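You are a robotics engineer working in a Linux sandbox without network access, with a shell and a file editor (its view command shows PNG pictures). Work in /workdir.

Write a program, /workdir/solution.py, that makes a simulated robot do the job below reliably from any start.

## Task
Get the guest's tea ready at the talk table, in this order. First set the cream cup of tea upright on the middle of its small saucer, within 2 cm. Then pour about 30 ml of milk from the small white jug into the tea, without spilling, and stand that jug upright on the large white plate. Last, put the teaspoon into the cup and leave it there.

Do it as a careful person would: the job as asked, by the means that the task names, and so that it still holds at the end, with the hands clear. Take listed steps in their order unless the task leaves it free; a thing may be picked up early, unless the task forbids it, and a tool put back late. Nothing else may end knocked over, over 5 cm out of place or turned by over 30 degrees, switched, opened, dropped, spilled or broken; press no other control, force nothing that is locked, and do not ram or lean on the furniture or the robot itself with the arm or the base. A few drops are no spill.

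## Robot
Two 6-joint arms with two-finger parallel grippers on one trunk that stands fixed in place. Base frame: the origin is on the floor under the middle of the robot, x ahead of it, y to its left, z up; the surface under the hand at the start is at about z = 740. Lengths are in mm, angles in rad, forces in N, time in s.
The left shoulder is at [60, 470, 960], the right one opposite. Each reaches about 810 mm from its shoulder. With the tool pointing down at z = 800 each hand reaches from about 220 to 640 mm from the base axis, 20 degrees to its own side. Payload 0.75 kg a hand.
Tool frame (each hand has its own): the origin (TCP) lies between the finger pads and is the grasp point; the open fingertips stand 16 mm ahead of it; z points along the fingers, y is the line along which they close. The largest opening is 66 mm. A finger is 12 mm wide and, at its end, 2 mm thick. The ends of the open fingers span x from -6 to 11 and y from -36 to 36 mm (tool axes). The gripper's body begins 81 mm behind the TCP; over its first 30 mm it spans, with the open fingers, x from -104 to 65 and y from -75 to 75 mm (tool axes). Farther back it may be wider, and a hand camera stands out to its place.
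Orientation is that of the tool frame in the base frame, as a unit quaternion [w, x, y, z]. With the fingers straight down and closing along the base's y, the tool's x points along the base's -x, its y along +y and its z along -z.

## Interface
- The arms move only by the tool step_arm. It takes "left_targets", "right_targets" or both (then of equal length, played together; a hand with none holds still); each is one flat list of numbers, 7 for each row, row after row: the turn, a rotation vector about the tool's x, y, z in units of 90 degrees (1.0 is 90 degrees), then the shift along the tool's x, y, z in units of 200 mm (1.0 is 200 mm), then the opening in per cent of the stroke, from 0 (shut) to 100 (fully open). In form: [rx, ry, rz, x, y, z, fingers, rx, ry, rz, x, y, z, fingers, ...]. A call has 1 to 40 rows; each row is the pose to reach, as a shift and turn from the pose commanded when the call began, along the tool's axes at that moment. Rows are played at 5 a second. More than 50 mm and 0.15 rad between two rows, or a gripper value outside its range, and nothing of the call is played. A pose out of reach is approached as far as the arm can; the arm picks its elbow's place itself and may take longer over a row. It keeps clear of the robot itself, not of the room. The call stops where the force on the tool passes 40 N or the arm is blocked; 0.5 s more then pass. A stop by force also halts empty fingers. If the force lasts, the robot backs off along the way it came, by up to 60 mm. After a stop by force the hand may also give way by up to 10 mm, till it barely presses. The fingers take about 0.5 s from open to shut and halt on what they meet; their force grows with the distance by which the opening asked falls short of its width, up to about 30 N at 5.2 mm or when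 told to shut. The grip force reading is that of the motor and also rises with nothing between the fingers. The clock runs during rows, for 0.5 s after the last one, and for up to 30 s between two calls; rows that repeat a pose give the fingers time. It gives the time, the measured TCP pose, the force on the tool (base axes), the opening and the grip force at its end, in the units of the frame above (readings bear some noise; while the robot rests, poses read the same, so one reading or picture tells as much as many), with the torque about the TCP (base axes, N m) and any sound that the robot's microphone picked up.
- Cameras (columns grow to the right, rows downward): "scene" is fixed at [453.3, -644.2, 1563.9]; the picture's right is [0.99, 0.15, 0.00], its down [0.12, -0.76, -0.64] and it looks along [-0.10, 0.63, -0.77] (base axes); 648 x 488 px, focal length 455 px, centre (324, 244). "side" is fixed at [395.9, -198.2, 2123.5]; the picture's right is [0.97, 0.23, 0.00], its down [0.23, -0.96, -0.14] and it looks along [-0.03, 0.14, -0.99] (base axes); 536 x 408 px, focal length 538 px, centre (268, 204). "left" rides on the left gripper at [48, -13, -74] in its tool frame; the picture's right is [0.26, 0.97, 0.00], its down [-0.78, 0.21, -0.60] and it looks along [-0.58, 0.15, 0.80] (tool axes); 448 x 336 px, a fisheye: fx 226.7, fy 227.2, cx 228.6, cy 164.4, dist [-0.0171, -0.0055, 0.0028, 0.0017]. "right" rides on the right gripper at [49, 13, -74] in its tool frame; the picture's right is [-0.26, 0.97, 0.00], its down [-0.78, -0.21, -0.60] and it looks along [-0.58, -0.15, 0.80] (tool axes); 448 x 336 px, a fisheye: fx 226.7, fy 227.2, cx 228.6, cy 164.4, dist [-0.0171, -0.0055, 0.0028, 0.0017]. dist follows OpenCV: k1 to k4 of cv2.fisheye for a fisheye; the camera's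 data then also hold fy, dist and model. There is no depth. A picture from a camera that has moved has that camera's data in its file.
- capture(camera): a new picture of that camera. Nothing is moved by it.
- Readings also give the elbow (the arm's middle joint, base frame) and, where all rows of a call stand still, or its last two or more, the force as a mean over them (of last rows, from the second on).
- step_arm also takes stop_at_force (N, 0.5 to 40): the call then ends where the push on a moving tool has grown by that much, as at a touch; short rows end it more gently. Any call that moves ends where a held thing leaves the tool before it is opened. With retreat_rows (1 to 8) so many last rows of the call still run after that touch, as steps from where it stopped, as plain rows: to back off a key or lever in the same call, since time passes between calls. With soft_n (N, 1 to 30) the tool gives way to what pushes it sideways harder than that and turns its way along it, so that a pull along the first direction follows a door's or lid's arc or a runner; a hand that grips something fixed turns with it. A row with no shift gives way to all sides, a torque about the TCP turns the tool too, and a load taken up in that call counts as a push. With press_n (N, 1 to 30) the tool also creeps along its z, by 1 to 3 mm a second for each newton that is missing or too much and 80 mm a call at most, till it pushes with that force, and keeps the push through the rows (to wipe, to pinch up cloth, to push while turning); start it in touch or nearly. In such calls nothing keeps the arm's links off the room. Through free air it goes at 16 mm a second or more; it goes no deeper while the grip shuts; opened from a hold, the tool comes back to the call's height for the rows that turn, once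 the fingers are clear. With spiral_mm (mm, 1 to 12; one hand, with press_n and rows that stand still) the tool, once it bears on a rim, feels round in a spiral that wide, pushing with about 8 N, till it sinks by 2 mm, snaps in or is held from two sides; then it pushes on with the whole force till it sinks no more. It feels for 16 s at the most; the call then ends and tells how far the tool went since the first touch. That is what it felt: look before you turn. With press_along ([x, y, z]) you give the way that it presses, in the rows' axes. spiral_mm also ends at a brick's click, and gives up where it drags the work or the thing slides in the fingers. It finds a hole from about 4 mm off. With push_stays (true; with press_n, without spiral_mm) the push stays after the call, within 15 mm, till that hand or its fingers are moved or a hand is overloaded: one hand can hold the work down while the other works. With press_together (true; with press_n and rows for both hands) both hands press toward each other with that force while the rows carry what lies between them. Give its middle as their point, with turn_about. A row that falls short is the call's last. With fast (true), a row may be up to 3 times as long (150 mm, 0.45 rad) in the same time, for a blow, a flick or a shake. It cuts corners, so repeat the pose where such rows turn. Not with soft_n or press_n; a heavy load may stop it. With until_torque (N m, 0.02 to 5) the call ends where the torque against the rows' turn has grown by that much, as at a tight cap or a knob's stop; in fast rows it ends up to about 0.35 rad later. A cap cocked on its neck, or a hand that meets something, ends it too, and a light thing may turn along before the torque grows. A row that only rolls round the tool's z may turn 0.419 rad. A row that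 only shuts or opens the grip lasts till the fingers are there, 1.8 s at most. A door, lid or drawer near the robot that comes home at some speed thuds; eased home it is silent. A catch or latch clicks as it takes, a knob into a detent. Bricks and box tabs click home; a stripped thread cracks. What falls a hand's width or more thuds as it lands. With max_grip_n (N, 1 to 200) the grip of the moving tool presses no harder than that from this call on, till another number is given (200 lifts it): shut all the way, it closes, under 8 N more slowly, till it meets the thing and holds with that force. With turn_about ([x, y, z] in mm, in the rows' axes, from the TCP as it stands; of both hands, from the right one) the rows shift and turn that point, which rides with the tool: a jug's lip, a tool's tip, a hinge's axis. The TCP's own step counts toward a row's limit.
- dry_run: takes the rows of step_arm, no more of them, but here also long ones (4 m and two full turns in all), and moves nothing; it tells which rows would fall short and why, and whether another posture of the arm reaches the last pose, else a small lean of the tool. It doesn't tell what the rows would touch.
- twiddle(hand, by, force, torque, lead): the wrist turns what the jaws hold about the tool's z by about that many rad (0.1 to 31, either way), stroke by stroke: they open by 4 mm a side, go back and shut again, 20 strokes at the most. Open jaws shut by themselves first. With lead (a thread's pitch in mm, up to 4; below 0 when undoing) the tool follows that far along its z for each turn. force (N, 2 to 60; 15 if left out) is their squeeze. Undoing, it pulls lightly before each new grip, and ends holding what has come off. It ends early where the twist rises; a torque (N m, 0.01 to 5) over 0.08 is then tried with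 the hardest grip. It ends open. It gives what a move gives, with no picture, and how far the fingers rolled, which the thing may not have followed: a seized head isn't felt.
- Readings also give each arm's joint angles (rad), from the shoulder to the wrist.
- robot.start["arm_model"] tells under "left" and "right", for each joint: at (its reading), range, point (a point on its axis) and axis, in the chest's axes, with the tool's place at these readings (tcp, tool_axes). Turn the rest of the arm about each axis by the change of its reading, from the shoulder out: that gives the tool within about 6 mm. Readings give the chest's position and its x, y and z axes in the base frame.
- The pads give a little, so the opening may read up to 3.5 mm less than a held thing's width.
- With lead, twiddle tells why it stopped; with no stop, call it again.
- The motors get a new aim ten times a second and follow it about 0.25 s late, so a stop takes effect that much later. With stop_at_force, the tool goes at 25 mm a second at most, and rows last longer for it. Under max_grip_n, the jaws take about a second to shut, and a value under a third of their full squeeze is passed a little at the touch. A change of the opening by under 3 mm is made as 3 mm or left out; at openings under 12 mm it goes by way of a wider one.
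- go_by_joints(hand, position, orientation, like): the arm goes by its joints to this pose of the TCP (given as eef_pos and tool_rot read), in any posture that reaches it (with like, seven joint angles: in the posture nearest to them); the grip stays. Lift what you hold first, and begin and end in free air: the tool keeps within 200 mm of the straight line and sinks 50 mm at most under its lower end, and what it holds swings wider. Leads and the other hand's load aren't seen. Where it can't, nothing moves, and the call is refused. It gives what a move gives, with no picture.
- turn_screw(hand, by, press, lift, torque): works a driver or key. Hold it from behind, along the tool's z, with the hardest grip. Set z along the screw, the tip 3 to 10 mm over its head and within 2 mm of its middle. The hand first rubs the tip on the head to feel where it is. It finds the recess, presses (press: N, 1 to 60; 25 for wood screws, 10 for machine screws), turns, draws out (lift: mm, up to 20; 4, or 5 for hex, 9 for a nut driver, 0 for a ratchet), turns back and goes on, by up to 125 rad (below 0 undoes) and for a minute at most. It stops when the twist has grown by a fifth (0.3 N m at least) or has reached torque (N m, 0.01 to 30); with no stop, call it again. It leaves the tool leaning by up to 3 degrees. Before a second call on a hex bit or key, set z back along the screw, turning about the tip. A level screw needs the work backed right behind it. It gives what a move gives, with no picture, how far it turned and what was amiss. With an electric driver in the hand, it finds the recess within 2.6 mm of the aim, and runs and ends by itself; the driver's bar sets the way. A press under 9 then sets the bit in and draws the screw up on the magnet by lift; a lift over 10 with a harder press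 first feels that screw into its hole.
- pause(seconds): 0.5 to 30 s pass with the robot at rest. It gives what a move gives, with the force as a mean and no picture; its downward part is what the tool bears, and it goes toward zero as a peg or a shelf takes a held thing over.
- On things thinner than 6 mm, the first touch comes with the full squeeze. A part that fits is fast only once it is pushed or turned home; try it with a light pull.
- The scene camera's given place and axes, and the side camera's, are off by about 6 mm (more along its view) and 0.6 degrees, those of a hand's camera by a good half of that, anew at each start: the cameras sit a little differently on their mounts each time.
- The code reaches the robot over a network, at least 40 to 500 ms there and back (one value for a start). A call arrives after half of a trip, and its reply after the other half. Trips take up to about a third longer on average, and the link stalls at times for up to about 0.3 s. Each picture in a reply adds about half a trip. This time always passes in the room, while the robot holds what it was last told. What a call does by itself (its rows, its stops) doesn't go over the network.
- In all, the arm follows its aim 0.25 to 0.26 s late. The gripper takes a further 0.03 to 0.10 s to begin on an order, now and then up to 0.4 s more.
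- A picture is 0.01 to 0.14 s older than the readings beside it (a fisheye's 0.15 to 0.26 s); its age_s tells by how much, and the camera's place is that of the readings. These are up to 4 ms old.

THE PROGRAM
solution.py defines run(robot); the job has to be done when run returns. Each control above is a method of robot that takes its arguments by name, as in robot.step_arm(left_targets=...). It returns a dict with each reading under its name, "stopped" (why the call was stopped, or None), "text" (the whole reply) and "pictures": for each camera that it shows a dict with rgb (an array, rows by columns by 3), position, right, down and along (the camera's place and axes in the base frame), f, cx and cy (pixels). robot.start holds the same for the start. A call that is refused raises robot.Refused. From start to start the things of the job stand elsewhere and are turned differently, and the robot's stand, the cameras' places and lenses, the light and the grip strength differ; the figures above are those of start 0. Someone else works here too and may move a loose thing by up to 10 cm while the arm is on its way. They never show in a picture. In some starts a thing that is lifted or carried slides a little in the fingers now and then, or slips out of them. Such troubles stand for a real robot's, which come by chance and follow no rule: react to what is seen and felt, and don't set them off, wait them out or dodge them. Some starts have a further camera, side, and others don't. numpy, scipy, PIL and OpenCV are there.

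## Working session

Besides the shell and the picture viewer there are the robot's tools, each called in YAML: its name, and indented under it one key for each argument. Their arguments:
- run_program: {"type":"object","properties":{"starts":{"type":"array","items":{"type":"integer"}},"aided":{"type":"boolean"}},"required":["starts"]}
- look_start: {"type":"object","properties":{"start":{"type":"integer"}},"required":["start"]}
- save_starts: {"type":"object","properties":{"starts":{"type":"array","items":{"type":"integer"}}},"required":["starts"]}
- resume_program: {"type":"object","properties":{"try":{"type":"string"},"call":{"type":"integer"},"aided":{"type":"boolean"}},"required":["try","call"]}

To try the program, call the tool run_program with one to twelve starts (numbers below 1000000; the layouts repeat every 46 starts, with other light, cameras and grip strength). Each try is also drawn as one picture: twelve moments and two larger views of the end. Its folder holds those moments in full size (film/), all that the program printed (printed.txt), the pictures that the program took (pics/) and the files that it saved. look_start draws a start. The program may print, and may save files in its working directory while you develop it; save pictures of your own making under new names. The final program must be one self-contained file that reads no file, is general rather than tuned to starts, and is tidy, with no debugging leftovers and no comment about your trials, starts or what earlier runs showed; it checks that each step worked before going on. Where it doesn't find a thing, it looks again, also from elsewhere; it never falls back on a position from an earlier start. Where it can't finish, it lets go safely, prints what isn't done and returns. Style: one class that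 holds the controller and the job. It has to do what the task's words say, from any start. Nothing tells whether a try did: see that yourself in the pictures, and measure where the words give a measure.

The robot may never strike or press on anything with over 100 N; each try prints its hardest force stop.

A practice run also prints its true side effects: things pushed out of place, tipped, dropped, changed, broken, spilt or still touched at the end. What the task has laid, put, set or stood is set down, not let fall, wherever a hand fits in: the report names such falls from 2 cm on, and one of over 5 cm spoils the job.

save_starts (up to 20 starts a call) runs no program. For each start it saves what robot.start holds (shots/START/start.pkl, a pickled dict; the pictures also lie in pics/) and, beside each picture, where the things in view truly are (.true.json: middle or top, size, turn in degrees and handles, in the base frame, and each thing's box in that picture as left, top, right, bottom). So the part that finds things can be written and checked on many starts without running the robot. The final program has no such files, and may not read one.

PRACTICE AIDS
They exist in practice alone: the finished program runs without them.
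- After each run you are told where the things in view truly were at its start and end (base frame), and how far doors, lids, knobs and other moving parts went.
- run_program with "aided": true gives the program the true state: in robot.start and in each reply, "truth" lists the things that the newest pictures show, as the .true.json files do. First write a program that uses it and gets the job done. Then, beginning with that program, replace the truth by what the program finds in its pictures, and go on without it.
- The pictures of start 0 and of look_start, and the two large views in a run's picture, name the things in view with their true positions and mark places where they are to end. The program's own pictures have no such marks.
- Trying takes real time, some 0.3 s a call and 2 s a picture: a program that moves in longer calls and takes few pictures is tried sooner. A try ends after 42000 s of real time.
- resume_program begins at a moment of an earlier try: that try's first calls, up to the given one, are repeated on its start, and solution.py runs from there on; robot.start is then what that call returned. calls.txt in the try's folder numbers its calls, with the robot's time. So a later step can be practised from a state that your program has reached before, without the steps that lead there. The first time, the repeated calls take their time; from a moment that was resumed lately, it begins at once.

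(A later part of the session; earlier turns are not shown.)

```bash
cd /workdir && cat src/a_geom.py src/b_vision.py src/c_shapes.py
```

```text
"""Tea service: cup on its saucer, 30 ml of milk, jug on the plate, spoon in the cup.

Outlines of the things are matched to the edges in each picture. One filter estimates from
these matches where the things are and how far the cameras and the arms are off their readings.
Lengths are in mm and angles in rad. A pose is a 4 x 4 matrix; most helpers also take stacks.
"""
from types import SimpleNamespace as Record

import cv2
import numpy as np
from scipy.interpolate import CubicSpline, PchipInterpolator
from scipy.spatial import cKDTree
from scipy.spatial.transform import Rotation

DEG = np.pi / 180
UP = np.array([0.0, 0.0, 1.0])
TABLE = 740.0


# ---------------------------------------------------------------- poses

def norm(v):
    return np.linalg.norm(v, axis=-1)


def unit(v):
    return v / (norm(v)[..., None] + 1e-12)


def rot(v):
    return cv2.Rodrigues(np.asarray(v, float))[0]


def rot_about(axis, angle):
    i, j = (axis + 1) % 3, (axis + 2) % 3
    R = np.zeros(np.shape(angle) + (3, 3))
    R[..., axis, axis] = 1
    R[..., i, i] = R[..., j, j] = np.cos(angle)
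    R[..., j, i], R[..., i, j] = np.sin(angle), -np.sin(angle)
    return R


def rot_x(angle):
    return rot_about(0, angle)


def rot_y(angle):
    return rot_about(1, angle)


def rot_z(angle):
    return rot_about(2, angle)


def rot_vector(R):
    return Rotation.from_matrix(R).as_rotvec()


def transposed(R):
    return np.swapaxes(R, -1, -2)


def pose(R=np.eye(3), p=(0, 0, 0)):
    T = np.zeros(np.broadcast_shapes(R.shape[:-2], np.shape(p)[:-1]) + (4, 4))
    T[..., :3, :3], T[..., :3, 3], T[..., 3, 3] = R, p, 1
    return T


def inverse(T):
    R = transposed(T[..., :3, :3])
    return pose(R, -(R @ T[..., :3, 3:])[..., 0])


def apply(T, points):
    points = np.asarray(points, float)
    shift = T[..., :3, 3] if points.ndim == 1 else T[..., None, :3, 3]
    return points @ transposed(T[..., :3, :3]) + shift


def shifted(T, by):
    return pose(T[..., :3, :3], T[..., :3, 3] + by)


def nudged(T, twist):
    """T turned about its own origin and shifted, both in the axes it is given in."""
    return pose(rot(twist[:3]) @ T[:3, :3], T[:3, 3] + twist[3:])


def twist_between(A, B):
    return np.r_[rot_vector(B[:3, :3] @ A[:3, :3].T), B[:3, 3] - A[:3, 3]]


def heading(v):
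    return np.arctan2(v[..., 1], v[..., 0])


def level(a):
    return np.stack([np.cos(a), np.sin(a), 0 * a], -1)


def wrap(a):
    return (a + np.pi) % (2 * np.pi) - np.pi


def tilt_of(T):
    return np.arccos(np.clip(T[..., 2, 2], -1, 1))


def pointing(azimuth, pitch):
    """Tool axes with level jaws, the fingers heading to azimuth and pitch below level."""
    return rot_z(azimuth) @ rot_y(pitch + np.pi / 2)


def grid(*axes):
    return [axis.ravel() for axis in np.meshgrid(*axes, indexing="ij")]


def eased(count):
    return (1 - np.cos(np.linspace(0, np.pi, count + 1))) / 2

# ---------------------------------------------------------------- pictures

def stated_pose(picture):
    u, _, v = np.linalg.svd(np.c_[picture["right"], picture["down"], picture["along"]])
    return pose(u @ v, picture["position"])


def project(picture, camera, points):
    c = (points - camera[:3, 3]) @ camera[:3, :3]
    if "dist" in picture:
        r = np.hypot(c[..., 0], c[..., 1]) + 1e-9
        angle = np.minimum(np.arctan2(r, c[..., 2]), 1.5)
        scale = angle * np.polyval([*picture["dist"][::-1], 1], angle ** 2) / r
    else:
        scale = 1 / np.maximum(c[..., 2], 1.0)
    return np.stack([picture["cx"] + picture["f"] * scale * c[..., 0],
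                     picture["cy"] + picture.get("fy", picture["f"]) * scale * c[..., 1]], -1)


def sample(image, uv):
    uv = uv.astype(np.float32)
    return cv2.remap(image, uv[..., 0], uv[..., 1], cv2.INTER_LINEAR,
                     borderMode=cv2.BORDER_REPLICATE)


def blur(image, sigma):
    return cv2.GaussianBlur(image, (0, 0), sigma)


def gradient(image):
    return np.dstack([cv2.Sobel(image, cv2.CV_32F, 1, 0), cv2.Sobel(image, cv2.CV_32F, 0, 1)]) / 8


def make_view(name, picture):
    """A picture with its edge maps: 16 directions of falling brightness, 8 of any change."""
    rgb = picture["rgb"].astype(np.float32)
    grey = rgb.mean(2)
    tint = rgb[..., 2] - rgb[..., :2].mean(2)
    lit = (grey > 110) & (grey < 250)
    channels, floors = [], []
    for plane, sigma in ((grey, 0.7), (tint, 1.0)):
        fine = gradient(blur(plane, sigma))
        size = norm(fine)
        floor = max(2.2 * np.median(size[lit]), 1.5) if lit.any() else 2.0
        sharp = np.maximum(size - 0.8 * norm(gradient(blur(plane, 2.5))), 0)
        sharp *= (size / (cv2.dilate(size, np.ones((3, 3))) + 1e-3)) ** 2
        strength = sharp ** 2 / (sharp ** 2 + floor ** 2)
        falls = [-(fine @ level(k * np.pi / 8)[:2].astype(np.float32)) / (size + 1e-3)
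                 for k in range(16)]
        channels.append(np.array([strength * np.maximum(f, 0) ** 6 for f in falls]))
        floors.append(floor)
    either = np.maximum(*channels)
    either = np.maximum(either[:8], either[8:])
    maps = np.concatenate([np.maximum(channels[0], 0.3 * np.concatenate([either] * 2)), either])
    planes = np.dstack([blur(grey, 0.6) / floors[0], blur(tint, 0.9) / floors[1]])
    return Record(name=name, picture=picture, rgb=rgb, grey=grey, planes=planes, maps=maps,
                  spread={}, blind=np.zeros(grey.shape, bool))


def edge_maps(view, reach):
    """The edge maps widened by reach pixels, less the clutter around."""
    if reach not in view.spread:
        disc = cv2.getStructuringElement(cv2.MORPH_ELLIPSE, (2 * reach + 1,) * 2)
        maps = [blur(cv2.dilate(m * ~view.blind, disc), 0.6 + 0.6 * reach) for m in view.maps]
        width = 4 * reach + 13
        maps = np.array([m - 0.8 * cv2.blur(m, (width, width)) for m in maps])
        maps[:, view.blind] = 0
        maps[:, [0, -1]] = maps[:, :, [0, -1]] = 0
        view.spread[reach] = maps
    return view.spread[reach]


def edge_support(view, reach, uv, normal, polarity):
    """How well each point lies on an edge of its direction; uv may stack many guesses."""
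    maps = edge_maps(view, reach)
    turn = np.round(np.arctan2(normal[..., 1], normal[..., 0]) * 8 / np.pi).astype(int)
    channel = np.where(polarity == 0, 16 + turn % 8, (turn + 8 * (polarity > 0)) % 16)
    u = np.clip(uv[..., 0] + 0.5, 0, maps.shape[2] - 1).astype(int)
    v = np.clip(uv[..., 1] + 0.5, 0, maps.shape[1] - 1).astype(int)
    return maps[channel, v, u]


def in_sight(view, uv):
    rows, columns = view.blind.shape
    u = np.clip(uv[..., 0] + 0.5, 0, columns - 1).astype(int)
    v = np.clip(uv[..., 1] + 0.5, 0, rows - 1).astype(int)
    return (u > 2) & (u < columns - 3) & (v > 2) & (v < rows - 3) & ~view.blind[v, u]


def nearest_edges(view, uv, normal, polarity, reach):
    """Offset along each normal to the most likely edge, and how clear that edge is."""
    steps = np.arange(-reach - 1.5, reach + 1.51, 0.5)
    line = uv[:, None] + steps[:, None] * normal[:, None]
    along = (normal[:, ::-1] * [1, -1])[:, None]
    profile = sum(sample(view.planes, line + k * along) for k in (-1.5, 0, 1.5)) / 3
    slope = profile[:, 2:] - profile[:, :-2]
    size = np.hypot(slope[..., 0], 0.7 * slope[..., 1])
    before, here, after = size[:, :-2], size[:, 1:-1], size[:, 2:]
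    offset = steps[2:-2] - 0.25 * (after - before) / np.minimum(after + before - 2 * here, -1e-6)
    clear = here ** 2 / (here ** 2 + 1.2) * ((here >= after) & (here > before))
    clear *= np.where(slope[:, 1:-1, 0] * polarity[:, None] < 0, 0.25, 1.0)
    best = np.argmax(clear * np.minimum(here, 8) ** 0.3 * np.exp(-1.4 * (offset / reach) ** 2), 1)
    rows = np.arange(len(uv))
    return np.clip(offset[rows, best], -reach, reach), clear[rows, best]


# ---------------------------------------------------------------- outlines
# An outline is a table of short tube pieces: centre, tangent, radius, slope of the radius,
# the side that is seen, and whether the picture turns darker (-1) or lighter (1) beyond it.

def band(centres, radius=0.0, sides=(1, -1), polarity=(0, 0), slope=0.0):
    centres = np.asarray(centres, float)
    tangents = unit(np.gradient(centres, axis=0))
    ones = np.ones(len(centres))
    return np.vstack([np.c_[centres, tangents, radius * ones, slope * ones, side * ones, dark * ones]
                      for side, dark in zip(sides, polarity)])


def circle(radius, z, count=200):
    a = np.linspace(0, 2 * np.pi, count, endpoint=False)
    return np.c_[radius * np.cos(a), radius * np.sin(a), z + 0 * a]


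def turned_wall(heights, radii, low, high):
    profile = PchipInterpolator(heights, radii)
    z = np.linspace(low, high, 240)
    return band(np.c_[0 * z, 0 * z, z], profile(z), slope=profile(z, 1))


def loop(xs, zs, count=90):
    xz = CubicSpline(range(len(xs)), np.c_[xs, zs])(np.linspace(0, len(xs) - 1, count))
    return np.insert(xz, 1, 0, axis=1)


def silhouette(pieces, eye):
    """Where the sight lines from eye graze the pieces: points, normals, and which exist."""
    centre, tangent = pieces[:, :3], pieces[:, 3:6]
    radius, slope, side = pieces[:, 6:7], pieces[:, 7:8], pieces[:, 8:9]
    height = ((eye - centre) * tangent).sum(1, keepdims=True)
    across = eye - centre - height * tangent
    cosine = (radius + slope * height) / (norm(across)[:, None] + 1e-9)
    exists = np.abs(cosine[:, 0]) < 0.995
    cosine = np.clip(cosine, -1, 1)
    out = cosine * unit(across) + side * np.sqrt(1 - cosine ** 2) * np.cross(tangent, unit(across))
    return centre + radius * out, unit(out - slope * tangent), exists


def behind(shape, points, eye, slack):
    """Which points the shape's round body hides from eye, all in the shape's frame."""
    ray, half = unit(eye - points), shape.heights[-1] / 2
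    size = np.hypot(half, max(shape.radii))
    first = np.clip(((half * UP - points) * ray).sum(1) - size, 2, norm(eye - points))
    p = points[:, None] + (first[:, None] + np.arange(0, 2 * size, 4))[..., None] * ray[:, None]
    wall = np.interp(p[..., 2], shape.heights, shape.radii, left=-99, right=-99)
    return (np.hypot(p[..., 0], p[..., 1]) < wall + slack).any(1)


def outline(shape, place, picture, camera, spacing=3.0):
    """The shape's visible outline at place, thinned to about spacing pixels."""
    eye = apply(inverse(place), camera[:3, 3])
    points, normals, exists = silhouette(shape.pieces, eye)
    uv = project(picture, camera, apply(place, points))
    run = np.cumsum(np.minimum(norm(np.diff(uv, axis=0)), spacing)) // spacing
    index = 1 + np.flatnonzero((np.diff(run, prepend=0) > 0) & exists[1:])
    if shape.shows:
        index = index[shape.shows(shape, points[index], normals[index], shape.pieces[index], eye)]
    world = apply(place, points[index])
    normal = unit(project(picture, camera, world + 0.2 * normals[index] @ place[:3, :3].T) - uv[index])
    return Record(points=world, uv=uv[index], normal=normal, polarity=shape.pieces[index, 9])


def part_of(line, keep):
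    return Record(**{key: value[keep] for key, value in vars(line).items()})


def pixel_slopes(picture, camera, line):
    """How each outline point's pixel moves with the point: n x 2 x 3."""
    return np.stack([project(picture, camera, line.points + 0.01 * axis) - line.uv
                     for axis in np.eye(3)], -1) / 0.01


# ---------------------------------------------------------------- the things
# Each stands on z = 0 about its z axis. Handles point along x; the spoon's bowl does too.

def thing(heights, radii, pieces, shows=None, knobs=(), turns=False):
    return Record(heights=heights, radii=radii, pieces=np.vstack(pieces), shows=shows,
                  knobs=np.reshape(knobs, (-1, 4)), turns=turns)


def knobs_along(centres, radius):
    return np.c_[centres, np.full(len(centres), radius)]


def cup_shape(tea_level=None):
    def shows(shape, points, normals, pieces, eye):
        at_rim = points + (CUP_RIM[1] - points[:, 2:]) / (eye[2] - points[:, 2:]) * (eye - points)
        inside = (norm(at_rim[:, :2]) < CUP_RIM[0] - 3) & (eye[2] > CUP_RIM[1])
        foot_top = (pieces[:, 2] < 15) & (pieces[:, 9] < 0) & (normals[:, 2] > -0.1)
        return np.where(pieces[:, 9] > 0, inside, ~behind(shape, points, eye, -1) & ~foot_top)

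    heights, radii = [0, 5, 13, 22, 36, 54, 71], [29, 33, 41.0, 42.3, 42.1, 42.7, 44.3]
    handle = loop([40.1, 52.7, 64, 67.3, 58.1, 40.2], [16.4, 23.6, 34.6, 53.2, 64.4, 61])[9:-9]
    pieces = [turned_wall(heights[2:], radii[2:], 15, 69), band(handle, 4.0),
              band(circle(*CUP_RIM), 1.6, polarity=(0, -1)),
              band(circle(31.7, 13.4), 9.1, (1,), (-1,))]
    if tea_level:
        pieces.append(band(circle(TEA_RADIUS, tea_level), 0, (1,), (1,)))
    return thing(heights, radii, pieces, shows, knobs_along(handle[::8], 6), turns=True)


def jug_shape():
    def shows(shape, points, normals, pieces, eye):
        under_spout = (pieces[:, 6] > 15) & (points[:, 2] > 76) & (points[:, 0] < -18)
        return ~behind(shape, points, eye, -1) & ~under_spout

    heights = [0, 8, 20, 32, 44, 56, 68, 80, 90, 98]
    radii = [27.2, 30.5, 34.1, 37.0, 36.3, 33.6, 31.3, 29.0, 29.6, 30.5]
    around = np.linspace(-np.pi, np.pi, 200, endpoint=False)
    rim = circle(29.5 + 7.5 * np.exp(-np.abs(around / 0.35) ** 1.8), 99.8)
    handle = loop([33.2, 55.8, 70.3, 64.5, 48.5, 27.7], [33.4, 37.5, 62, 80.1, 87.5, 82.1])[6:-9]
    pieces = [turned_wall(heights, radii, 4, 95), band(rim, 1.2, polarity=(0, -1)),
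              band(handle, 5.2)]
    knobs = np.vstack([knobs_along(handle[::6], 6), [-30, 0, 96, 8]])
    return thing(heights, radii, pieces, shows, knobs, turns=True)


def dish_shape(radius, height, lip):
    return thing([0, height + 2], [0.6 * radius, radius + lip],
                 [band(circle(radius, height, 320), lip, (1,), (-1,))])


def glass_shape():
    heights, radii = [0, 150], [33, 37.5]
    return thing(heights, radii, [turned_wall(heights, radii, 5, 145),
                                  band(circle(36.3, 149), 1.0, polarity=(1, 1))])


def spoon_shape():
    a = np.linspace(-155, 155, 70) * DEG
    bowl = np.c_[47.1 + 21.3 * np.cos(a), 12.9 * np.sin(a) * (1 - 0.11 * np.cos(a)), 9.6 + 0 * a]
    x = np.linspace(-65, 17, 50)
    width, z = PchipInterpolator([-66, -50, -25, 0, 18], [
        [3.5, 2.2], [3.4, 1.6], [2.35, 6.3], [1.2, 11.0], [0.9, 13.5]])(x).T
    a = np.linspace(105, 255, 9) * DEG
    end = np.c_[4 * np.cos(a) - 64, 3.5 * np.sin(a), 2.2 + 0 * a]
    edges = bowl, np.c_[x, width, z][::-1], end, np.c_[x, -width, z]
    knobs = np.vstack([knobs_along(np.c_[x, 0 * x, z][::7], 5), [38, 0, 5, 12], [56, 0, 5, 12]])
    return thing([0, 1], [0, 0], [band(edge, 0.8, (1,), (1,)) for edge in edges],
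                 knobs=knobs, turns=True)


def skin(shape):
    """Points that cover the thing's outside."""
    rings = [circle(radius, z, 14) for z, radius in zip(shape.heights, shape.radii) if radius]
    corners = np.vstack([np.eye(3), -np.eye(3)])
    return np.vstack(rings + [knob[:3] + knob[3] * corners for knob in shape.knobs])


def gap_to(shape, place, points):
    """Distance of each point from the thing, taken as solid."""
    local = apply(inverse(place), points)
    z = local[..., 2]
    side = norm(local[..., :2]) - np.interp(z, shape.heights, shape.radii)
    end = np.maximum(z - shape.heights[-1], -z)
    gap = np.hypot(np.maximum(side, 0), np.maximum(end, 0)) + np.minimum(np.maximum(side, end), 0)
    near = gap < 90
    for *centre, radius in shape.knobs:
        gap[near] = np.minimum(gap[near], norm(local[near] - centre) - radius)
    return gap


CUP_RIM = 42.6, 72.4
TEA_RADIUS = 39.7
TEA_LEVEL = 44.0
LIP = np.array([-38.0, 0.0, 100.0])
SPOON_TIP = np.array([68.4, 0.0, 8.0])
```

```bash
cd /workdir && cat src/d_arm.py src/d_grips.py
```

```text
# ---------------------------------------------------------------- the arms

HANDS = {"left": -1.0, "right": 1.0}
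UPPER_ARM = np.array([60.0, 0.0, 300.0])
FOREARM, WRIST_TO_TCP = 300.0, 199.8
JOINTS_LOW = np.array([-1.5, -1.0, 0.5, -2.6, 0.25, -2.85])
JOINTS_HIGH = np.array([2.2, 1.12, 2.7, 2.6, 2.08, 2.85])


def other_than(hand):
    return "left" if hand == "right" else "right"


def shoulder(hand):
    return np.array([60.0, -470.0 * HANDS[hand], 960.0])


def parked(hand):
    return pose(pointing(20 * DEG * HANDS[hand], 90 * DEG), [300, -340 * HANDS[hand], 1010])


def arm_frames(hand, q):
    """The tool's pose, and each joint's axis and a point on it."""
    side = HANDS[hand]
    upper = rot_z(side * q[..., 0]) @ rot_y(q[..., 1])
    fore = upper @ rot_y(q[..., 2] - np.pi / 2) @ rot_x(side * q[..., 3])
    tool = fore @ rot_y(q[..., 4]) @ rot_x(side * q[..., 5]) @ rot_y(np.pi / 2)
    elbow = shoulder(hand) + upper @ UPPER_ARM
    wrist = elbow + FOREARM * fore[..., 0]
    base = shoulder(hand) + 0 * elbow
    axes = [side * UP + 0 * elbow, upper[..., 1], upper[..., 1],
            side * fore[..., 0], fore[..., 1], side * tool[..., 2]]
    return (pose(tool, wrist + WRIST_TO_TCP * tool[..., 2]), np.stack(axes, -2),
            np.stack([base, base, elbow, wrist, wrist, wrist], -2))


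def tool_pose(hand, q):
    return arm_frames(hand, q)[0]


def solve_arm(hand, T):
    """Joint angles for the tool's pose with the wrist bent down; NaN where out of reach."""
    side, upper = HANDS[hand], norm(UPPER_ARM)
    wrist = T[..., :3, 3] - WRIST_TO_TCP * T[..., :3, 2] - shoulder(hand)
    waist, far = heading(wrist), norm(wrist)
    rise = np.arcsin(wrist[..., 2] / far)
    far = np.where(far < upper + FOREARM, far, np.nan)
    lift = np.arccos((upper ** 2 + far ** 2 - FOREARM ** 2) / (2 * upper * far)) + rise
    dip = np.arccos((FOREARM ** 2 + far ** 2 - upper ** 2) / (2 * FOREARM * far)) - rise
    lean = np.arctan2(UPPER_ARM[2], UPPER_ARM[0]) - lift
    M = transposed(rot_z(waist) @ rot_y(dip)) @ T[..., :3, :3] @ rot_y(-np.pi / 2)
    return np.stack([side * waist, lean, dip - lean + np.pi / 2,
                     side * np.arctan2(M[..., 1, 0], -M[..., 2, 0]),
                     np.arccos(np.clip(M[..., 0, 0], -1, 1)),
                     side * np.arctan2(M[..., 0, 1], M[..., 0, 2])], -1)


def joint_margin(q):
    return np.nan_to_num(np.minimum(q - JOINTS_LOW, JOINTS_HIGH - q).min(-1), nan=-9)


def path_margin(q):
    """The least joint margin along each path; negative where the wrist would flip."""
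    jump = np.nan_to_num(np.abs(np.diff(q, axis=-2))).max((-1, -2), initial=0)
    return np.where(jump < 0.7, joint_margin(q).min(-1), -9)


def joint_lag(hand, q, way, load):
    """How far weight and friction leave each joint off its command, moving that way."""
    T, axes, points = arm_frames(hand, q)
    masses = [(1, 0.9, (points[1] + points[2]) / 2), (2, 0.9, (points[2] + points[3]) / 2),
              (5, 0.9, apply(T, [-12, 0, -120])), (5, load, T[:3, 3])]
    torque = 9.81e-3 * sum(mass * (np.cross(centre - points, -UP) * axes).sum(1)
                           * (np.arange(6) <= last) for last, mass, centre in masses)
    forward = [-0.17, 0.04 * torque[1], -0.2, -0.23, -0.15, -0.3]
    back = [0.18, 0.4 + 0.26 * torque[1], 0.7, 0.15, 0.3, 0.15]
    return np.where(way > 0, forward, back) * DEG


def slab(sections, spacing):
    """Points on a body given by rectangles: rows of z, x from, x to, y from, y to."""
    sections = np.array(sections, float)
    spans = np.ptp(sections[:, 0]), np.ptp(sections[:, 1:3]), np.ptp(sections[:, 3:])
    w, u, v = grid(*[np.linspace(0, 1, int(span / spacing) + 2) for span in spans])
    z = sections[0, 0] + w * spans[0]
    x0, x1, y0, y1 = [np.interp(z, sections[:, 0], column) for column in sections[:, 1:].T]
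    on_face = (w % 1 == 0) | (u % 1 == 0) | (v % 1 == 0)
    return np.c_[x0 + u * (x1 - x0), y0 + v * (y1 - y0), z][on_face]


def finger_parts(width, spacing):
    """Convex parts of both fingers, in the tool's frame."""
    sections = [[-81, -26, 18, 7, 26], [-56, -27, 19, 7, 26], [-47, -25, 27, 6.5, 26],
                [-36, -21, 20, 5, 23], [-8, -11, 13, 2.5, 13], [17, -2, 8, 0, 2.3]]
    parts = [slab(sections[i:j], spacing) + [0, width / 2, 0] for i, j in ((0, 4), (3, 6))]
    return parts + [part * [1, -1, 1] for part in parts]


def finger_shape(width):
    """The finger edges that a hand's own camera sees against the room."""
    outer = CubicSpline([0, 0.5, 1], [[8, 2.2, 16.9], [12.9, 13.1, -8], [17.5, 22.2, -30]])
    edges = [outer(np.linspace(1, 0.05, 38)), np.linspace([7.1, 0, 16.9], [-0.8, 0, 16.9], 10),
             np.linspace([-2.1, 0.1, 15.8], [-25.9, 6.7, -50], 59)]
    return thing([0, 1], [0, 0], [band((edge + [0, width / 2, 0]) * [1, side, 1], 0, (side,), (1,))
                                  for side in (1, -1) for edge in edges])


HAND_PARTS = [slab([[-111, -30, 30, -75, 75], [-81, -30, 30, -75, 75]], 25),
              slab([[-115, -104, 0, -40, 40], [-78, -104, 0, -40, 40]], 25),
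              slab([[-125, 20, 68, -35, 35], [-68, 30, 68, -35, 35]], 25),
              slab([[-225, -35, 35, -35, 35], [-111, -45, 45, -45, 45]], 35)]
LINK = slab([[0, -35, 35, -35, 35], [300, -35, 35, -35, 35]], 40)


def arm_parts(hand, q):
    """Convex parts of the arm behind the fingers, in the base frame."""
    T, axes, points = arm_frames(hand, q)
    parts = [apply(T, part) for part in HAND_PARTS]
    for joint in (1, 2):
        along = unit(points[..., joint + 1, :] - points[..., joint, :])
        R = np.stack([np.cross(axes[..., joint, :], along), axes[..., joint, :], along], -1)
        parts.append(apply(pose(R, points[..., joint, :]), LINK))
    return parts


def stride(hand, path):
    """Length of each step of a joint path, a rad of turn counting as 300 mm."""
    T = tool_pose(hand, path)
    turn = norm(rot_vector(transposed(T[:-1, :3, :3]) @ T[1:, :3, :3]))
    joint = np.abs(np.diff(path, axis=0)).max(1)
    return np.maximum(norm(np.diff(T[:, :3, 3], axis=0)), 300 * np.maximum(turn, joint))


def blend(A, B, count=12):
    """Poses along the straight way from A to B."""
    twist = twist_between(A, B)
    return np.array([nudged(A, share * twist) for share in np.linspace(0, 1, count)])


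def gap_to_room(points):
    """Distance from the table, the robot's own platform and the unexplored table ends."""
    x, y, z = np.moveaxis(points, -1, 0)
    platform = np.maximum(x - 185, z - 850)
    ends = np.maximum(np.maximum(450 - np.abs(y), 400 - x), z - 990)
    return np.minimum(z - TABLE, np.minimum(platform, ends))


# ---------------------------------------------------------------- grasps and goals
# Grasps are tool poses in a thing's frame. Goals are tables of its poses: options by steps.

PAD = np.array([3.0, 0.0, 17.0])


def grasps(poses, way_out, cost, opening, widths, mass):
    """A family of grasps, each with the hand's camera on either side."""
    way_out, cost = np.broadcast_to(way_out, (len(poses), 3)), np.broadcast_to(cost, len(poses))
    return [Record(pose=T @ pose(rot_z(roll)), way_out=way, cost=price, opening=opening,
                   widths=widths, mass=mass)
            for T, way, price in zip(poses, way_out, cost) for roll in (0, np.pi)]


def wall_pinches(radius, rim, sectors, leans, opening, mass):
    """One finger inside the vessel and one outside; the more they lean, the less deep."""
    around, lean = grid(np.r_[sectors, -sectors] * DEG, np.unique(np.r_[leans, -leans]) * DEG)
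    R = pointing(around + np.pi / 2, np.pi / 2 - lean)
    depth = np.interp(np.abs(lean), [25 * DEG, 45 * DEG], [20, 14])[:, None]
    tip = (radius * level(around) + (rim - depth) * UP
           + level(around + np.pi / 2) * depth * np.tan(lean)[:, None] / 2)
    return grasps(pose(R, tip - R @ PAD), UP, 0.5 * (np.abs(lean) - 15 * DEG) ** 2, opening,
                  (2.0, 10.0), mass)


def handle_pinches():
    """Across the top of the jug's handle, one finger through its loop."""
    side, pitch = grid(np.r_[-120:-59:10, 60:121:10] * DEG, np.arange(25, 66, 10) * DEG)
    z = pointing(np.pi + side, pitch)[:, :, 2]
    y = unit(np.cross(z, [1.0, 0, 0]))
    R = np.stack([np.cross(y, z), y, z], -1)
    cost = 0.5 * (np.abs(side) - np.pi / 2) ** 2 + 0.2 * (pitch - 40 * DEG) ** 2
    return grasps(pose(R, [47.5, 0, 87.5] - R @ [2, 0, 0]), -z, cost, 30, (6.0, 15.0), 0.37)


def stem_pinches():
    """Across the spoon's handle, with the fingertips just clear of the table."""
    lean = np.arange(-30, 31, 10) * DEG
    R = pointing(0 * lean, np.pi / 2 - lean)
    tip = np.c_[-28 + 0 * lean, 0 * lean, 0.8 + 5 * np.abs(np.sin(lean))]
    return grasps(pose(R, tip - R @ PAD), UP, 0.5 * lean ** 2, 26, (1.5, 9.0), 0.02)


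def all_round(place, steps):
    """The steps, given beside the origin, set about the place at every heading."""
    return pose(rot_z(np.arange(24) * 15 * DEG), place)[:, None] @ steps


def standing(place):
    return all_round(place, pose(p=[[0, 0, TABLE + LIFT - place[2]], [0, 0, 0]]))


def pouring(cup):
    """The jug from upright beside the cup through POUR_TILTS, its lip coming in over the rim."""
    tilts, out, up = np.array([[0, 12, 24, 36, 48, 60, 72], [86, 62, 38, 20, 13, 12, 12],
                               [50, 52, 52, 46, 36, 24, 15]])
    lip = PchipInterpolator(tilts * DEG, np.c_[out, 0 * out, CUP_RIM[1] + up])(POUR_TILTS)
    steps = pose(rot_y(-POUR_TILTS), lip - rot_y(-POUR_TILTS) @ LIP)
    belly, share = apply(steps, [0, 0, 32]), np.clip(2 - POUR_TILTS / DRY_TILT * 2, 0, 1)
    swung = [shifted(steps, apply(pose(rot_z(swing * share)), belly[:, None])[:, 0] - belly)
             for swing in np.array([0, -45, 45, -90, 90]) * DEG]
    return np.concatenate([all_round(cup, steps) for steps in swung])


def dipping(cup):
    """The spoon above the cup, and with its tip just off the bottom."""
    turns = rot_y(np.array([58, 66, 74]) * DEG)
    tips = np.array([[16, 0, CUP_RIM[1] + 18], [16, 0, 10]])
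    return np.concatenate([all_round(cup, pose(R, tips - R @ SPOON_TIP)) for R in turns])


LIFT = 28.0
DRY_TILT = 36 * DEG
POUR_TILTS = np.arange(0, 73, 6) * DEG
SEATS = dict(cup=("saucer", 5.0), jug=("plate", 5.5))
GRASPS = dict(cup=wall_pinches(41.5, CUP_RIM[1], np.arange(40, 180, 10), np.r_[10:41:10, 45], 30, 0.35),
              jug=wall_pinches(28.5, LIP[2], np.arange(40, 111, 10), np.arange(0, 41, 10), 22, 0.37),
              spoon=stem_pinches())
```

```bash
cd /workdir && cat src/e_estimate.py src/e_find.py
```

```text
# ---------------------------------------------------------------- the controller and the job

class Hitch(Exception):
    """A step went wrong and may be tried again."""


class Unfinished(Exception):
    """The job cannot go on."""


def spread(turn, shift):
    """Standard deviations of a pose, from degrees and mm."""
    return np.r_[np.broadcast_to(turn, 3) * DEG, np.broadcast_to(shift, 3)]


JOINT_ERROR = np.array([1.5, 0.9, 0.8, 2.6, 1.6, 2.2]) * DEG
JOINT_PLAY = np.array([0.12, 0.12, 0.15, 0.2, 0.2, 0.25]) * DEG
REVERSAL_SCATTER = np.array([0.9, 2.5, 1.5, 0.5, 0.5, 0.3])
STANDING = spread([0.05, 0.05, 8], [8, 8, 0.2])
HELD_MATCH, MATCH, FOUND = 0.28, 0.38, 0.44
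WORK_AREA = (200, -440), (800, 330)
LOOKOUTS = np.array([[370, 60, TABLE], [400, -220, TABLE], [540, 120, TABLE], [580, -200, TABLE]])


class TeaService:
    def __init__(self, robot):
        self.robot, self.reading, self.random = robot, robot.start, np.random.default_rng(0)
        self.shapes = dict(cup=cup_shape(TEA_LEVEL), saucer=dish_shape(64.8, 16.3, 0.35),
                           jug=jug_shape(), plate=dish_shape(98.0, 19.5, 1.3),
                           spoon=spoon_shape(), glass=glass_shape())
        self.fixed = [name for name in ("scene", "side") if name in robot.start["pictures"]]
        names = [*self.shapes, *(f"{name} camera" for name in [*self.fixed, *HANDS]),
                 *(f"{hand} {part}" for hand in HANDS for part in ("error", "play"))]
        self.slot = {name: slice(6 * i, 6 * i + 6) for i, name in enumerate(names)}
        self.cov = np.zeros((6 * len(names),) * 2)
        self.value, self.parent, self.arms = {}, {}, {}
        self.tea_before, self.poured = None, 0.0
        self.empty = {name: [] for name in self.shapes}
        for name in self.fixed:
            self.assume(f"{name} camera", stated_pose(robot.start["pictures"][name]), spread(0.5, 5))
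        for hand in HANDS:
            mount = inverse(self.read_pose(hand)) @ stated_pose(robot.start["pictures"][hand])
            self.assume(f"{hand} camera", mount, spread(0.28, 2.8), hand)
            self.assume(f"{hand} error", np.zeros(6), JOINT_ERROR)
            self.assume(f"{hand} play", np.zeros(6), JOINT_PLAY)
            self.arms[hand] = Record(command=self.read_pose(hand), way=np.ones(6),
                                     lag=np.zeros((2, 6)), grip=100.0, load=0.0, grasp=None)

    # ------------------------------------------------------------ readings and the estimate

    def read_pose(self, hand):
        w, x, y, z = self.reading[f"{hand}_tool_rot"]
        return pose(Rotation.from_quat([x, y, z, w]).as_matrix(), self.reading[f"{hand}_eef_pos"])

    def read_joints(self, hand):
        return np.delete(self.reading[f"{hand}_joint angles"], 2)

    def width(self, hand):
        return self.reading[f"{hand}_grip_width"]

    def joint_error(self, hand):
        return self.value[f"{hand} error"] + self.value[f"{hand} play"]

    def joints(self, hand):
        return self.read_joints(hand) + self.joint_error(hand)

    def known(self):
        return [name for name in self.shapes if name in self.value]

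    def assume(self, name, value, deviation, parent=None):
        slot = self.slot[name]
        self.value[name], self.parent[name] = value, parent
        self.cov[slot] = self.cov[:, slot] = 0
        self.doubt(name, deviation)

    def doubt(self, name, deviation):
        self.cov[self.slot[name], self.slot[name]] += np.diag(deviation ** 2)

    def doubt_grip(self, name, turn, shift):
        """A held thing may have swung about the pads and slid between them."""
        lever = np.eye(6)
        lever[3:, :3] = np.cross(np.eye(3), self.value[name][:3, 3]).T
        lever = lever * spread([turn, 1.3 * turn, turn], [shift, 0.4 * shift, shift])
        self.cov[self.slot[name], self.slot[name]] += lever @ lever.T

    def belief(self):
        return dict(self.value), dict(self.parent), self.cov.copy()

    def believe(self, belief):
        self.value, self.parent, self.cov = dict(belief[0]), dict(belief[1]), belief[2].copy()

    def fade_play(self, hand, travel):
        """What is known of the joints' play holds less, the farther each has turned."""
        slot, kept = self.slot[f"{hand} play"], np.exp(-(np.abs(travel) + norm(travel)) / 0.4)
        self.value[f"{hand} play"] = self.value[f"{hand} play"] * kept
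        self.cov[slot] *= kept[:, None]
        self.cov[:, slot] *= kept
        self.doubt(f"{hand} play", JOINT_PLAY * np.sqrt(1 - kept ** 2))
        self.doubt(f"{hand} error", 0.03 * JOINT_ERROR * np.sqrt(np.abs(travel)))

    def locate(self, name):
        """Pose of a hand, camera or thing, and its motion about the origin per state error."""
        motion = np.zeros((6, len(self.cov)))
        if name is None:
            return np.eye(4), motion
        if name in HANDS:
            T, axes, points = arm_frames(name, self.joints(name))
            for part in ("error", "play"):
                motion[:, self.slot[f"{name} {part}"]] = np.c_[axes, np.cross(points, axes)].T
            return T, motion
        base, motion = self.locate(self.parent[name])
        T, R = base @ self.value[name], base[:3, :3]
        motion[:, self.slot[name]] = np.block([[R, 0 * R], [np.cross(T[:3, 3], R.T).T, R]])
        return T, motion

    def where(self, name):
        return self.locate(name)[0]

    def correct(self, prior, change):
        for name, value in prior.items():
            step = change[self.slot[name]]
            self.value[name] = value + step if value.ndim == 1 else nudged(value, step)

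    # ------------------------------------------------------------ seeing

    def view_of(self, camera, picture):
        """The picture prepared for matching, blind where the robot is in the way."""
        view = make_view(camera, picture)
        eye, blind = self.where(f"{camera} camera"), np.zeros(view.grey.shape, np.uint8)
        for hand in HANDS:
            parts = [apply(self.where(hand), part) for part in finger_parts(self.width(hand), 6)]
            if hand != camera:
                parts += arm_parts(hand, self.joints(hand))
            for part in parts:
                ahead = part[unit(part - eye[:3, 3]) @ eye[:3, 2] > 0.15]
                if len(ahead) > 2:
                    hull = cv2.convexHull(project(picture, eye, ahead).round().astype(np.int32))
                    cv2.fillConvexPoly(blind, hull, 1)
        view.blind = cv2.dilate(blind, np.ones((9, 9), np.uint8)) > 0
        if "dist" in picture:
            v, u = np.indices(blind.shape)
            view.blind |= np.hypot(u - picture["cx"], v - picture["cy"]) > 1.03 * picture["f"]
        return view

    def visible_line(self, view, name, place, eye, spacing):
        """The part of a thing's outline that the view can show, and what share that is."""
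        line = outline(self.shapes[name], place, view.picture, eye, spacing)
        seen = in_sight(view, line.uv) & (unit(line.points - eye[:3, 3]) @ eye[:3, 2] > 0.2)
        for other in {"cup", "jug", "glass"} & set(self.known()) - {name}:
            frame = inverse(self.where(other))
            seen &= ~behind(self.shapes[other], apply(frame, line.points),
                            apply(frame, eye[:3, 3]), 2)
        return part_of(line, seen), seen.mean() if seen.size else 0.0

    def sightings(self, view, names, spacing=3.0):
        """Expected outlines in the view, each with its pixels' motion per state error."""
        eye, eye_motion = self.locate(f"{view.name} camera")
        lines = {}
        for name in names:
            if name == "fingers":
                place, motion = self.locate(view.name)
                line = outline(finger_shape(self.width(view.name)), place, view.picture, eye)
                line = part_of(line, in_sight(view, line.uv))
            else:
                place, motion = self.locate(name)
                line = self.visible_line(view, name, place, eye, spacing)[0]
            if len(line.uv) * spacing > 24:
                slopes = pixel_slopes(view.picture, eye, line)
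                line.motion = (np.concatenate([np.cross(line.points[:, None], slopes), slopes], -1)
                               @ (motion - eye_motion))
                lines[name] = line
        return lines

    def search(self, view, names, prior, root):
        """The state error, in standard deviations, that best lays the outlines on edges."""
        found, scatter = np.zeros(root.shape[1]), None
        for stage in range(9):
            lines = self.sightings(view, names, 5.0).values()
            if not lines:
                break
            uv, normal, polarity, motion = [np.concatenate([vars(line)[key] for line in lines])
                                            for key in ("uv", "normal", "polarity", "motion")]
            weight = np.concatenate([np.full(len(line.uv), min(0.8, 25 / len(line.uv)))
                                     for line in lines])
            motion = motion @ root
            across = np.einsum("nc,nck->nk", normal, motion) / np.sqrt(len(uv))
            if scatter is None:
                _, size, ways = np.linalg.svd(across, full_matrices=False)
                scatter = 1.2 * ways[size > 0.2]
            blurred = np.linalg.norm(across @ scatter.T)
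            if blurred < 0.5:
                break
            reach = min([5, 4, 3, 3, 2, 2, 1, 1, 1][stage], int(0.5 * blurred + 0.8))
            steps = self.random.standard_normal((2500, len(scatter))) @ scatter
            steps[0] = 0
            guesses = uv + (steps @ motion.reshape(-1, len(found)).T).reshape(len(steps), -1, 2)
            score = (edge_support(view, reach, guesses, normal, polarity) @ weight
                     - 0.25 * norm(found + steps) ** 2)
            best = steps[np.argsort(-score)[:40]]
            found = found + best[:5].mean(0)
            scatter = (best - best[:5].mean(0)) * np.sqrt(1.3 / len(best))
            self.correct(prior, root @ found)
        return found

    def fit(self, view, names, search=True):
        """Update the estimate with these things' outlines; tells how well each one matched."""
        size, ways = np.linalg.eigh(self.cov)
        root = ways[:, size > 1e-12] * np.sqrt(size[size > 1e-12])
        prior = dict(self.value)
        found = self.search(view, names, prior, root) if search else np.zeros(root.shape[1])
        for reach, leniency in ((3.5, 0.65), (3, 0.8), (2.5, 1), (2, 1), (2, 1)):
            information, pull, match = np.eye(len(found)), np.zeros(len(found)), {}
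            for name, line in self.sightings(view, names).items():
                offset, clear = nearest_edges(view, line.uv, line.normal, line.polarity, reach)
                weight = clear / (1 + (2 * offset / reach) ** 2) ** 2
                match[name] = weight.sum() / (len(weight) + 6)
                if match[name] > leniency * (HELD_MATCH if self.parent.get(name) else MATCH):
                    across = np.einsum("nc,nck->nk", line.normal, line.motion) @ root
                    weighted = across.T * weight * min(0.6, 50 / len(weight))
                    information += weighted @ across
                    pull += weighted @ (offset + across @ found)
            found = np.linalg.solve(information, pull)
            self.correct(prior, root @ found)
        self.cov = root @ np.linalg.solve(information, root.T)
        return match

    def scan(self, view, name, corner, far_corner, step, yaws, z):
        """Edge support of the thing standing at each place of a grid: places and scores."""
        eye, shape = self.where(f"{view.name} camera"), self.shapes[name]
        spots = np.stack(grid(*[np.arange(a, b, step) for a, b in zip(corner, far_corner)], [z]), 1)
        tile = np.clip(0.15 * (eye[2, 3] - z), 25, 100)
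        tiles = np.unique(spots // tile, axis=0, return_inverse=True)[1].ravel()
        scores = np.zeros((len(yaws), len(spots)))
        for members in (tiles == i for i in range(tiles.max() + 1)):
            middle = spots[members].mean(0)
            distance = norm(middle - eye[:3, 3])
            if (middle - eye[:3, 3]) @ eye[:3, 2] < 0.35 * distance:
                continue
            reach = int(np.clip(round(0.6 * step * view.picture["f"] / distance), 1, 5))
            for i, yaw in enumerate(yaws):
                line = outline(shape, pose(rot_z(yaw), middle), view.picture, eye, 3.0 + reach)
                slopes = pixel_slopes(view.picture, eye, line).reshape(-1, 3)
                moved = ((spots[members] - middle) @ slopes.T).reshape(members.sum(), -1, 2)
                support = edge_support(view, reach, line.uv + moved, line.normal, line.polarity)
                scores[i, members] = support.sum(1) / (len(line.uv) + 10)
        return pose(rot_z(yaws[scores.argmax(0)]), spots), scores.max(0)

    def match_at(self, view, name, place):
        line = self.visible_line(view, name, place, self.where(f"{view.name} camera"), 3.0)[0]
        if len(line.uv) < 12:
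            return 0.0
        offset, clear = nearest_edges(view, line.uv, line.normal, line.polarity, 2.5)
        return (clear / (1 + (0.6 * offset) ** 2) ** 2).sum() / (len(clear) + 10)

    def candidates(self, view, name, corner, far_corner, z=TABLE):
        """The likeliest places of the thing in that region, as (match, pose), best first."""
        turns = self.shapes[name].turns
        yaws = np.arange(0, 360, 15 if name == "spoon" else 90 if turns else 360) * DEG
        places, scores = self.scan(view, name, corner, far_corner, 5, yaws, z)
        for other in set(self.known()) - {name}:
            if self.parent[other] is None and abs(self.where(other)[2, 3] - z) < 3:
                apart = 0.8 * (max(self.shapes[name].radii) + max(self.shapes[other].radii))
                scores[norm(places[:, :3, 3] - self.where(other)[:3, 3]) < apart] = 0
        found = []
        while len(found) < 4 and scores.max() > 0.05:
            place = places[scores.argmax()]
            scores[norm(places[:, :3, 3] - place[:3, 3]) < 30] = 0
            for half, step, swing in ((9, 3, 180), (3, 1, 8)):
                yaws = heading(place[:3, 0]) + np.linspace(-swing, swing, 37 if swing > 8 else 9) * DEG
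                near, score = self.scan(view, name, place[:2, 3] - half, place[:2, 3] + half + 1,
                                        step, yaws if turns else yaws[:1], z)
                place = near[score.argmax()]
            found.append((self.match_at(view, name, place), place))
        return sorted(found, key=lambda item: -item[0])

    def trial(self, view, name, prepare):
        """How well, and where, the thing would fit after prepare(); the estimate stays."""
        belief = self.belief()
        prepare()
        result = self.fit(view, [name]).get(name, 0.0), self.value[name]
        self.believe(belief)
        return result

    def track_held(self, view, name):
        """Follow a held thing that has sagged or slid in the fingers."""
        self.doubt_grip(name, 1, 0.5)
        stayed = self.trial(view, name, lambda: None)[0]
        match, grip = max((self.trial(view, name, lambda: self.doubt_grip(name, turn, 0.4 * turn))
                           for turn in (5, 10, 10, 15, 15, 20)), key=lambda result: result[0])
        if match > max(stayed + 0.04, HELD_MATCH):
            self.assume(name, grip, spread(1.5, 1.5), self.parent[name])

    def picture(self, camera):
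        self.reading = self.robot.pause(seconds=0.5)
        return self.view_of(camera, self.robot.capture(camera=camera)["pictures"][camera])

    def look(self, camera):
        """Update the estimate with a new picture; its view tells how well each thing matched."""
        view = self.picture(camera)
        for name in self.held_by(camera):
            self.track_held(view, name)
        view.match = self.fit(view, self.known())
        return view

    # ------------------------------------------------------------ finding

    def moved(self, name, place):
        """How far the thing is from place, a rad of turn counting as 40 mm where it shows."""
        twist = twist_between(place, self.where(name))
        return norm(np.r_[twist[3:5], 40 * twist[2] * self.shapes[name].turns])

    def find_in(self, views, name, region):
        """Search the region, and take a place that fits clearly better than the estimate."""
        def score(place):
            belief = self.belief()
            if place is not None:
                self.assume(name, place, STANDING)
            matches = [self.fit(view, [name]).get(name, 0.0) for view in views]
            result = 0.7 * max(matches) + 0.3 * sum(matches), max(matches), self.belief()
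            self.believe(belief)
            return result

        places = [place for view in views for match, place in self.candidates(view, name, *region)
                  if match > 0.25 and all(norm(place[:3, 3] - spot) > 25 for spot in self.empty[name])]
        stayed = 0.0
        if name in self.value:
            stayed = score(None)[0]
            places = [place for place in places if self.moved(name, place) > 4]
        total, best, belief = max(map(score, places), key=lambda result: result[0], default=(0, 0, 0))
        if best < FOUND or total < stayed + 0.03:
            return False
        self.believe(belief)
        return True

    def confirm(self, name, *cameras):
        """Whether one of the cameras shows the thing, which may have been moved a little."""
        for camera in cameras:
            view, spot = self.look(camera), self.where(name)[:2, 3]
            if self.find_in([view], name, (spot - 125, spot + 125)) or view.match.get(name, 0) > MATCH:
                return True
        return False

    def seek(self, name):
        """Make sure of where a thing stands, if need be with a free hand's camera."""
        if name in self.value and self.confirm(name, *self.fixed):
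            return
        free = [hand for hand in HANDS if not self.held_by(hand)]
        spots = [self.where(name)[:3, 3]] * 2 if name in self.value else []
        for i, spot in enumerate(spots + list(LOOKOUTS)):
            hand = min(free, key=lambda hand: norm(spot - shoulder(hand)))
            if self.vantage(hand, spot, 300, (65, 45)[i % 2] * DEG):
                view = self.look(hand)
                found = view.match.get(name, 0) > MATCH or self.find_in([view], name, WORK_AREA)
                self.park(hand)
                if found:
                    return
        if not self.find_in([self.look(camera) for camera in self.fixed], name, WORK_AREA):
            raise Unfinished(f"the {name} was not found")

    def survey(self):
        pictures = self.robot.start["pictures"]
        for hand in HANDS:
            self.fit(make_view(hand, pictures[hand]), ["fingers"])
        views = [self.view_of(camera, pictures[camera]) for camera in [*self.fixed, *HANDS]]
        for name in ("plate", "cup", "saucer", "jug"):
            self.find_in(views[:1], name, WORK_AREA)
        for view in views:
            self.fit(view, self.known())
        for name in ("glass", "spoon", "plate", "cup", "saucer", "jug"):
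            self.find_in(views, name, WORK_AREA)
        for hand in HANDS:
            T = parked(hand)
            self.reading = self.robot.go_by_joints(
                hand=hand, position=T[:3, 3].tolist(),
                orientation=np.roll(Rotation.from_matrix(T[:3, :3]).as_quat(), 1).tolist())
            self.arms[hand].command = T
            self.fade_play(hand, np.full(6, 0.5))
        views = [self.look(camera) for camera in [self.fixed[0], *HANDS]]
        for name in self.shapes:
            if name not in self.value:
                self.find_in(views, name, WORK_AREA)
        for name in [name for name in self.shapes if name not in self.value and name != "glass"]:
            self.seek(name)
```

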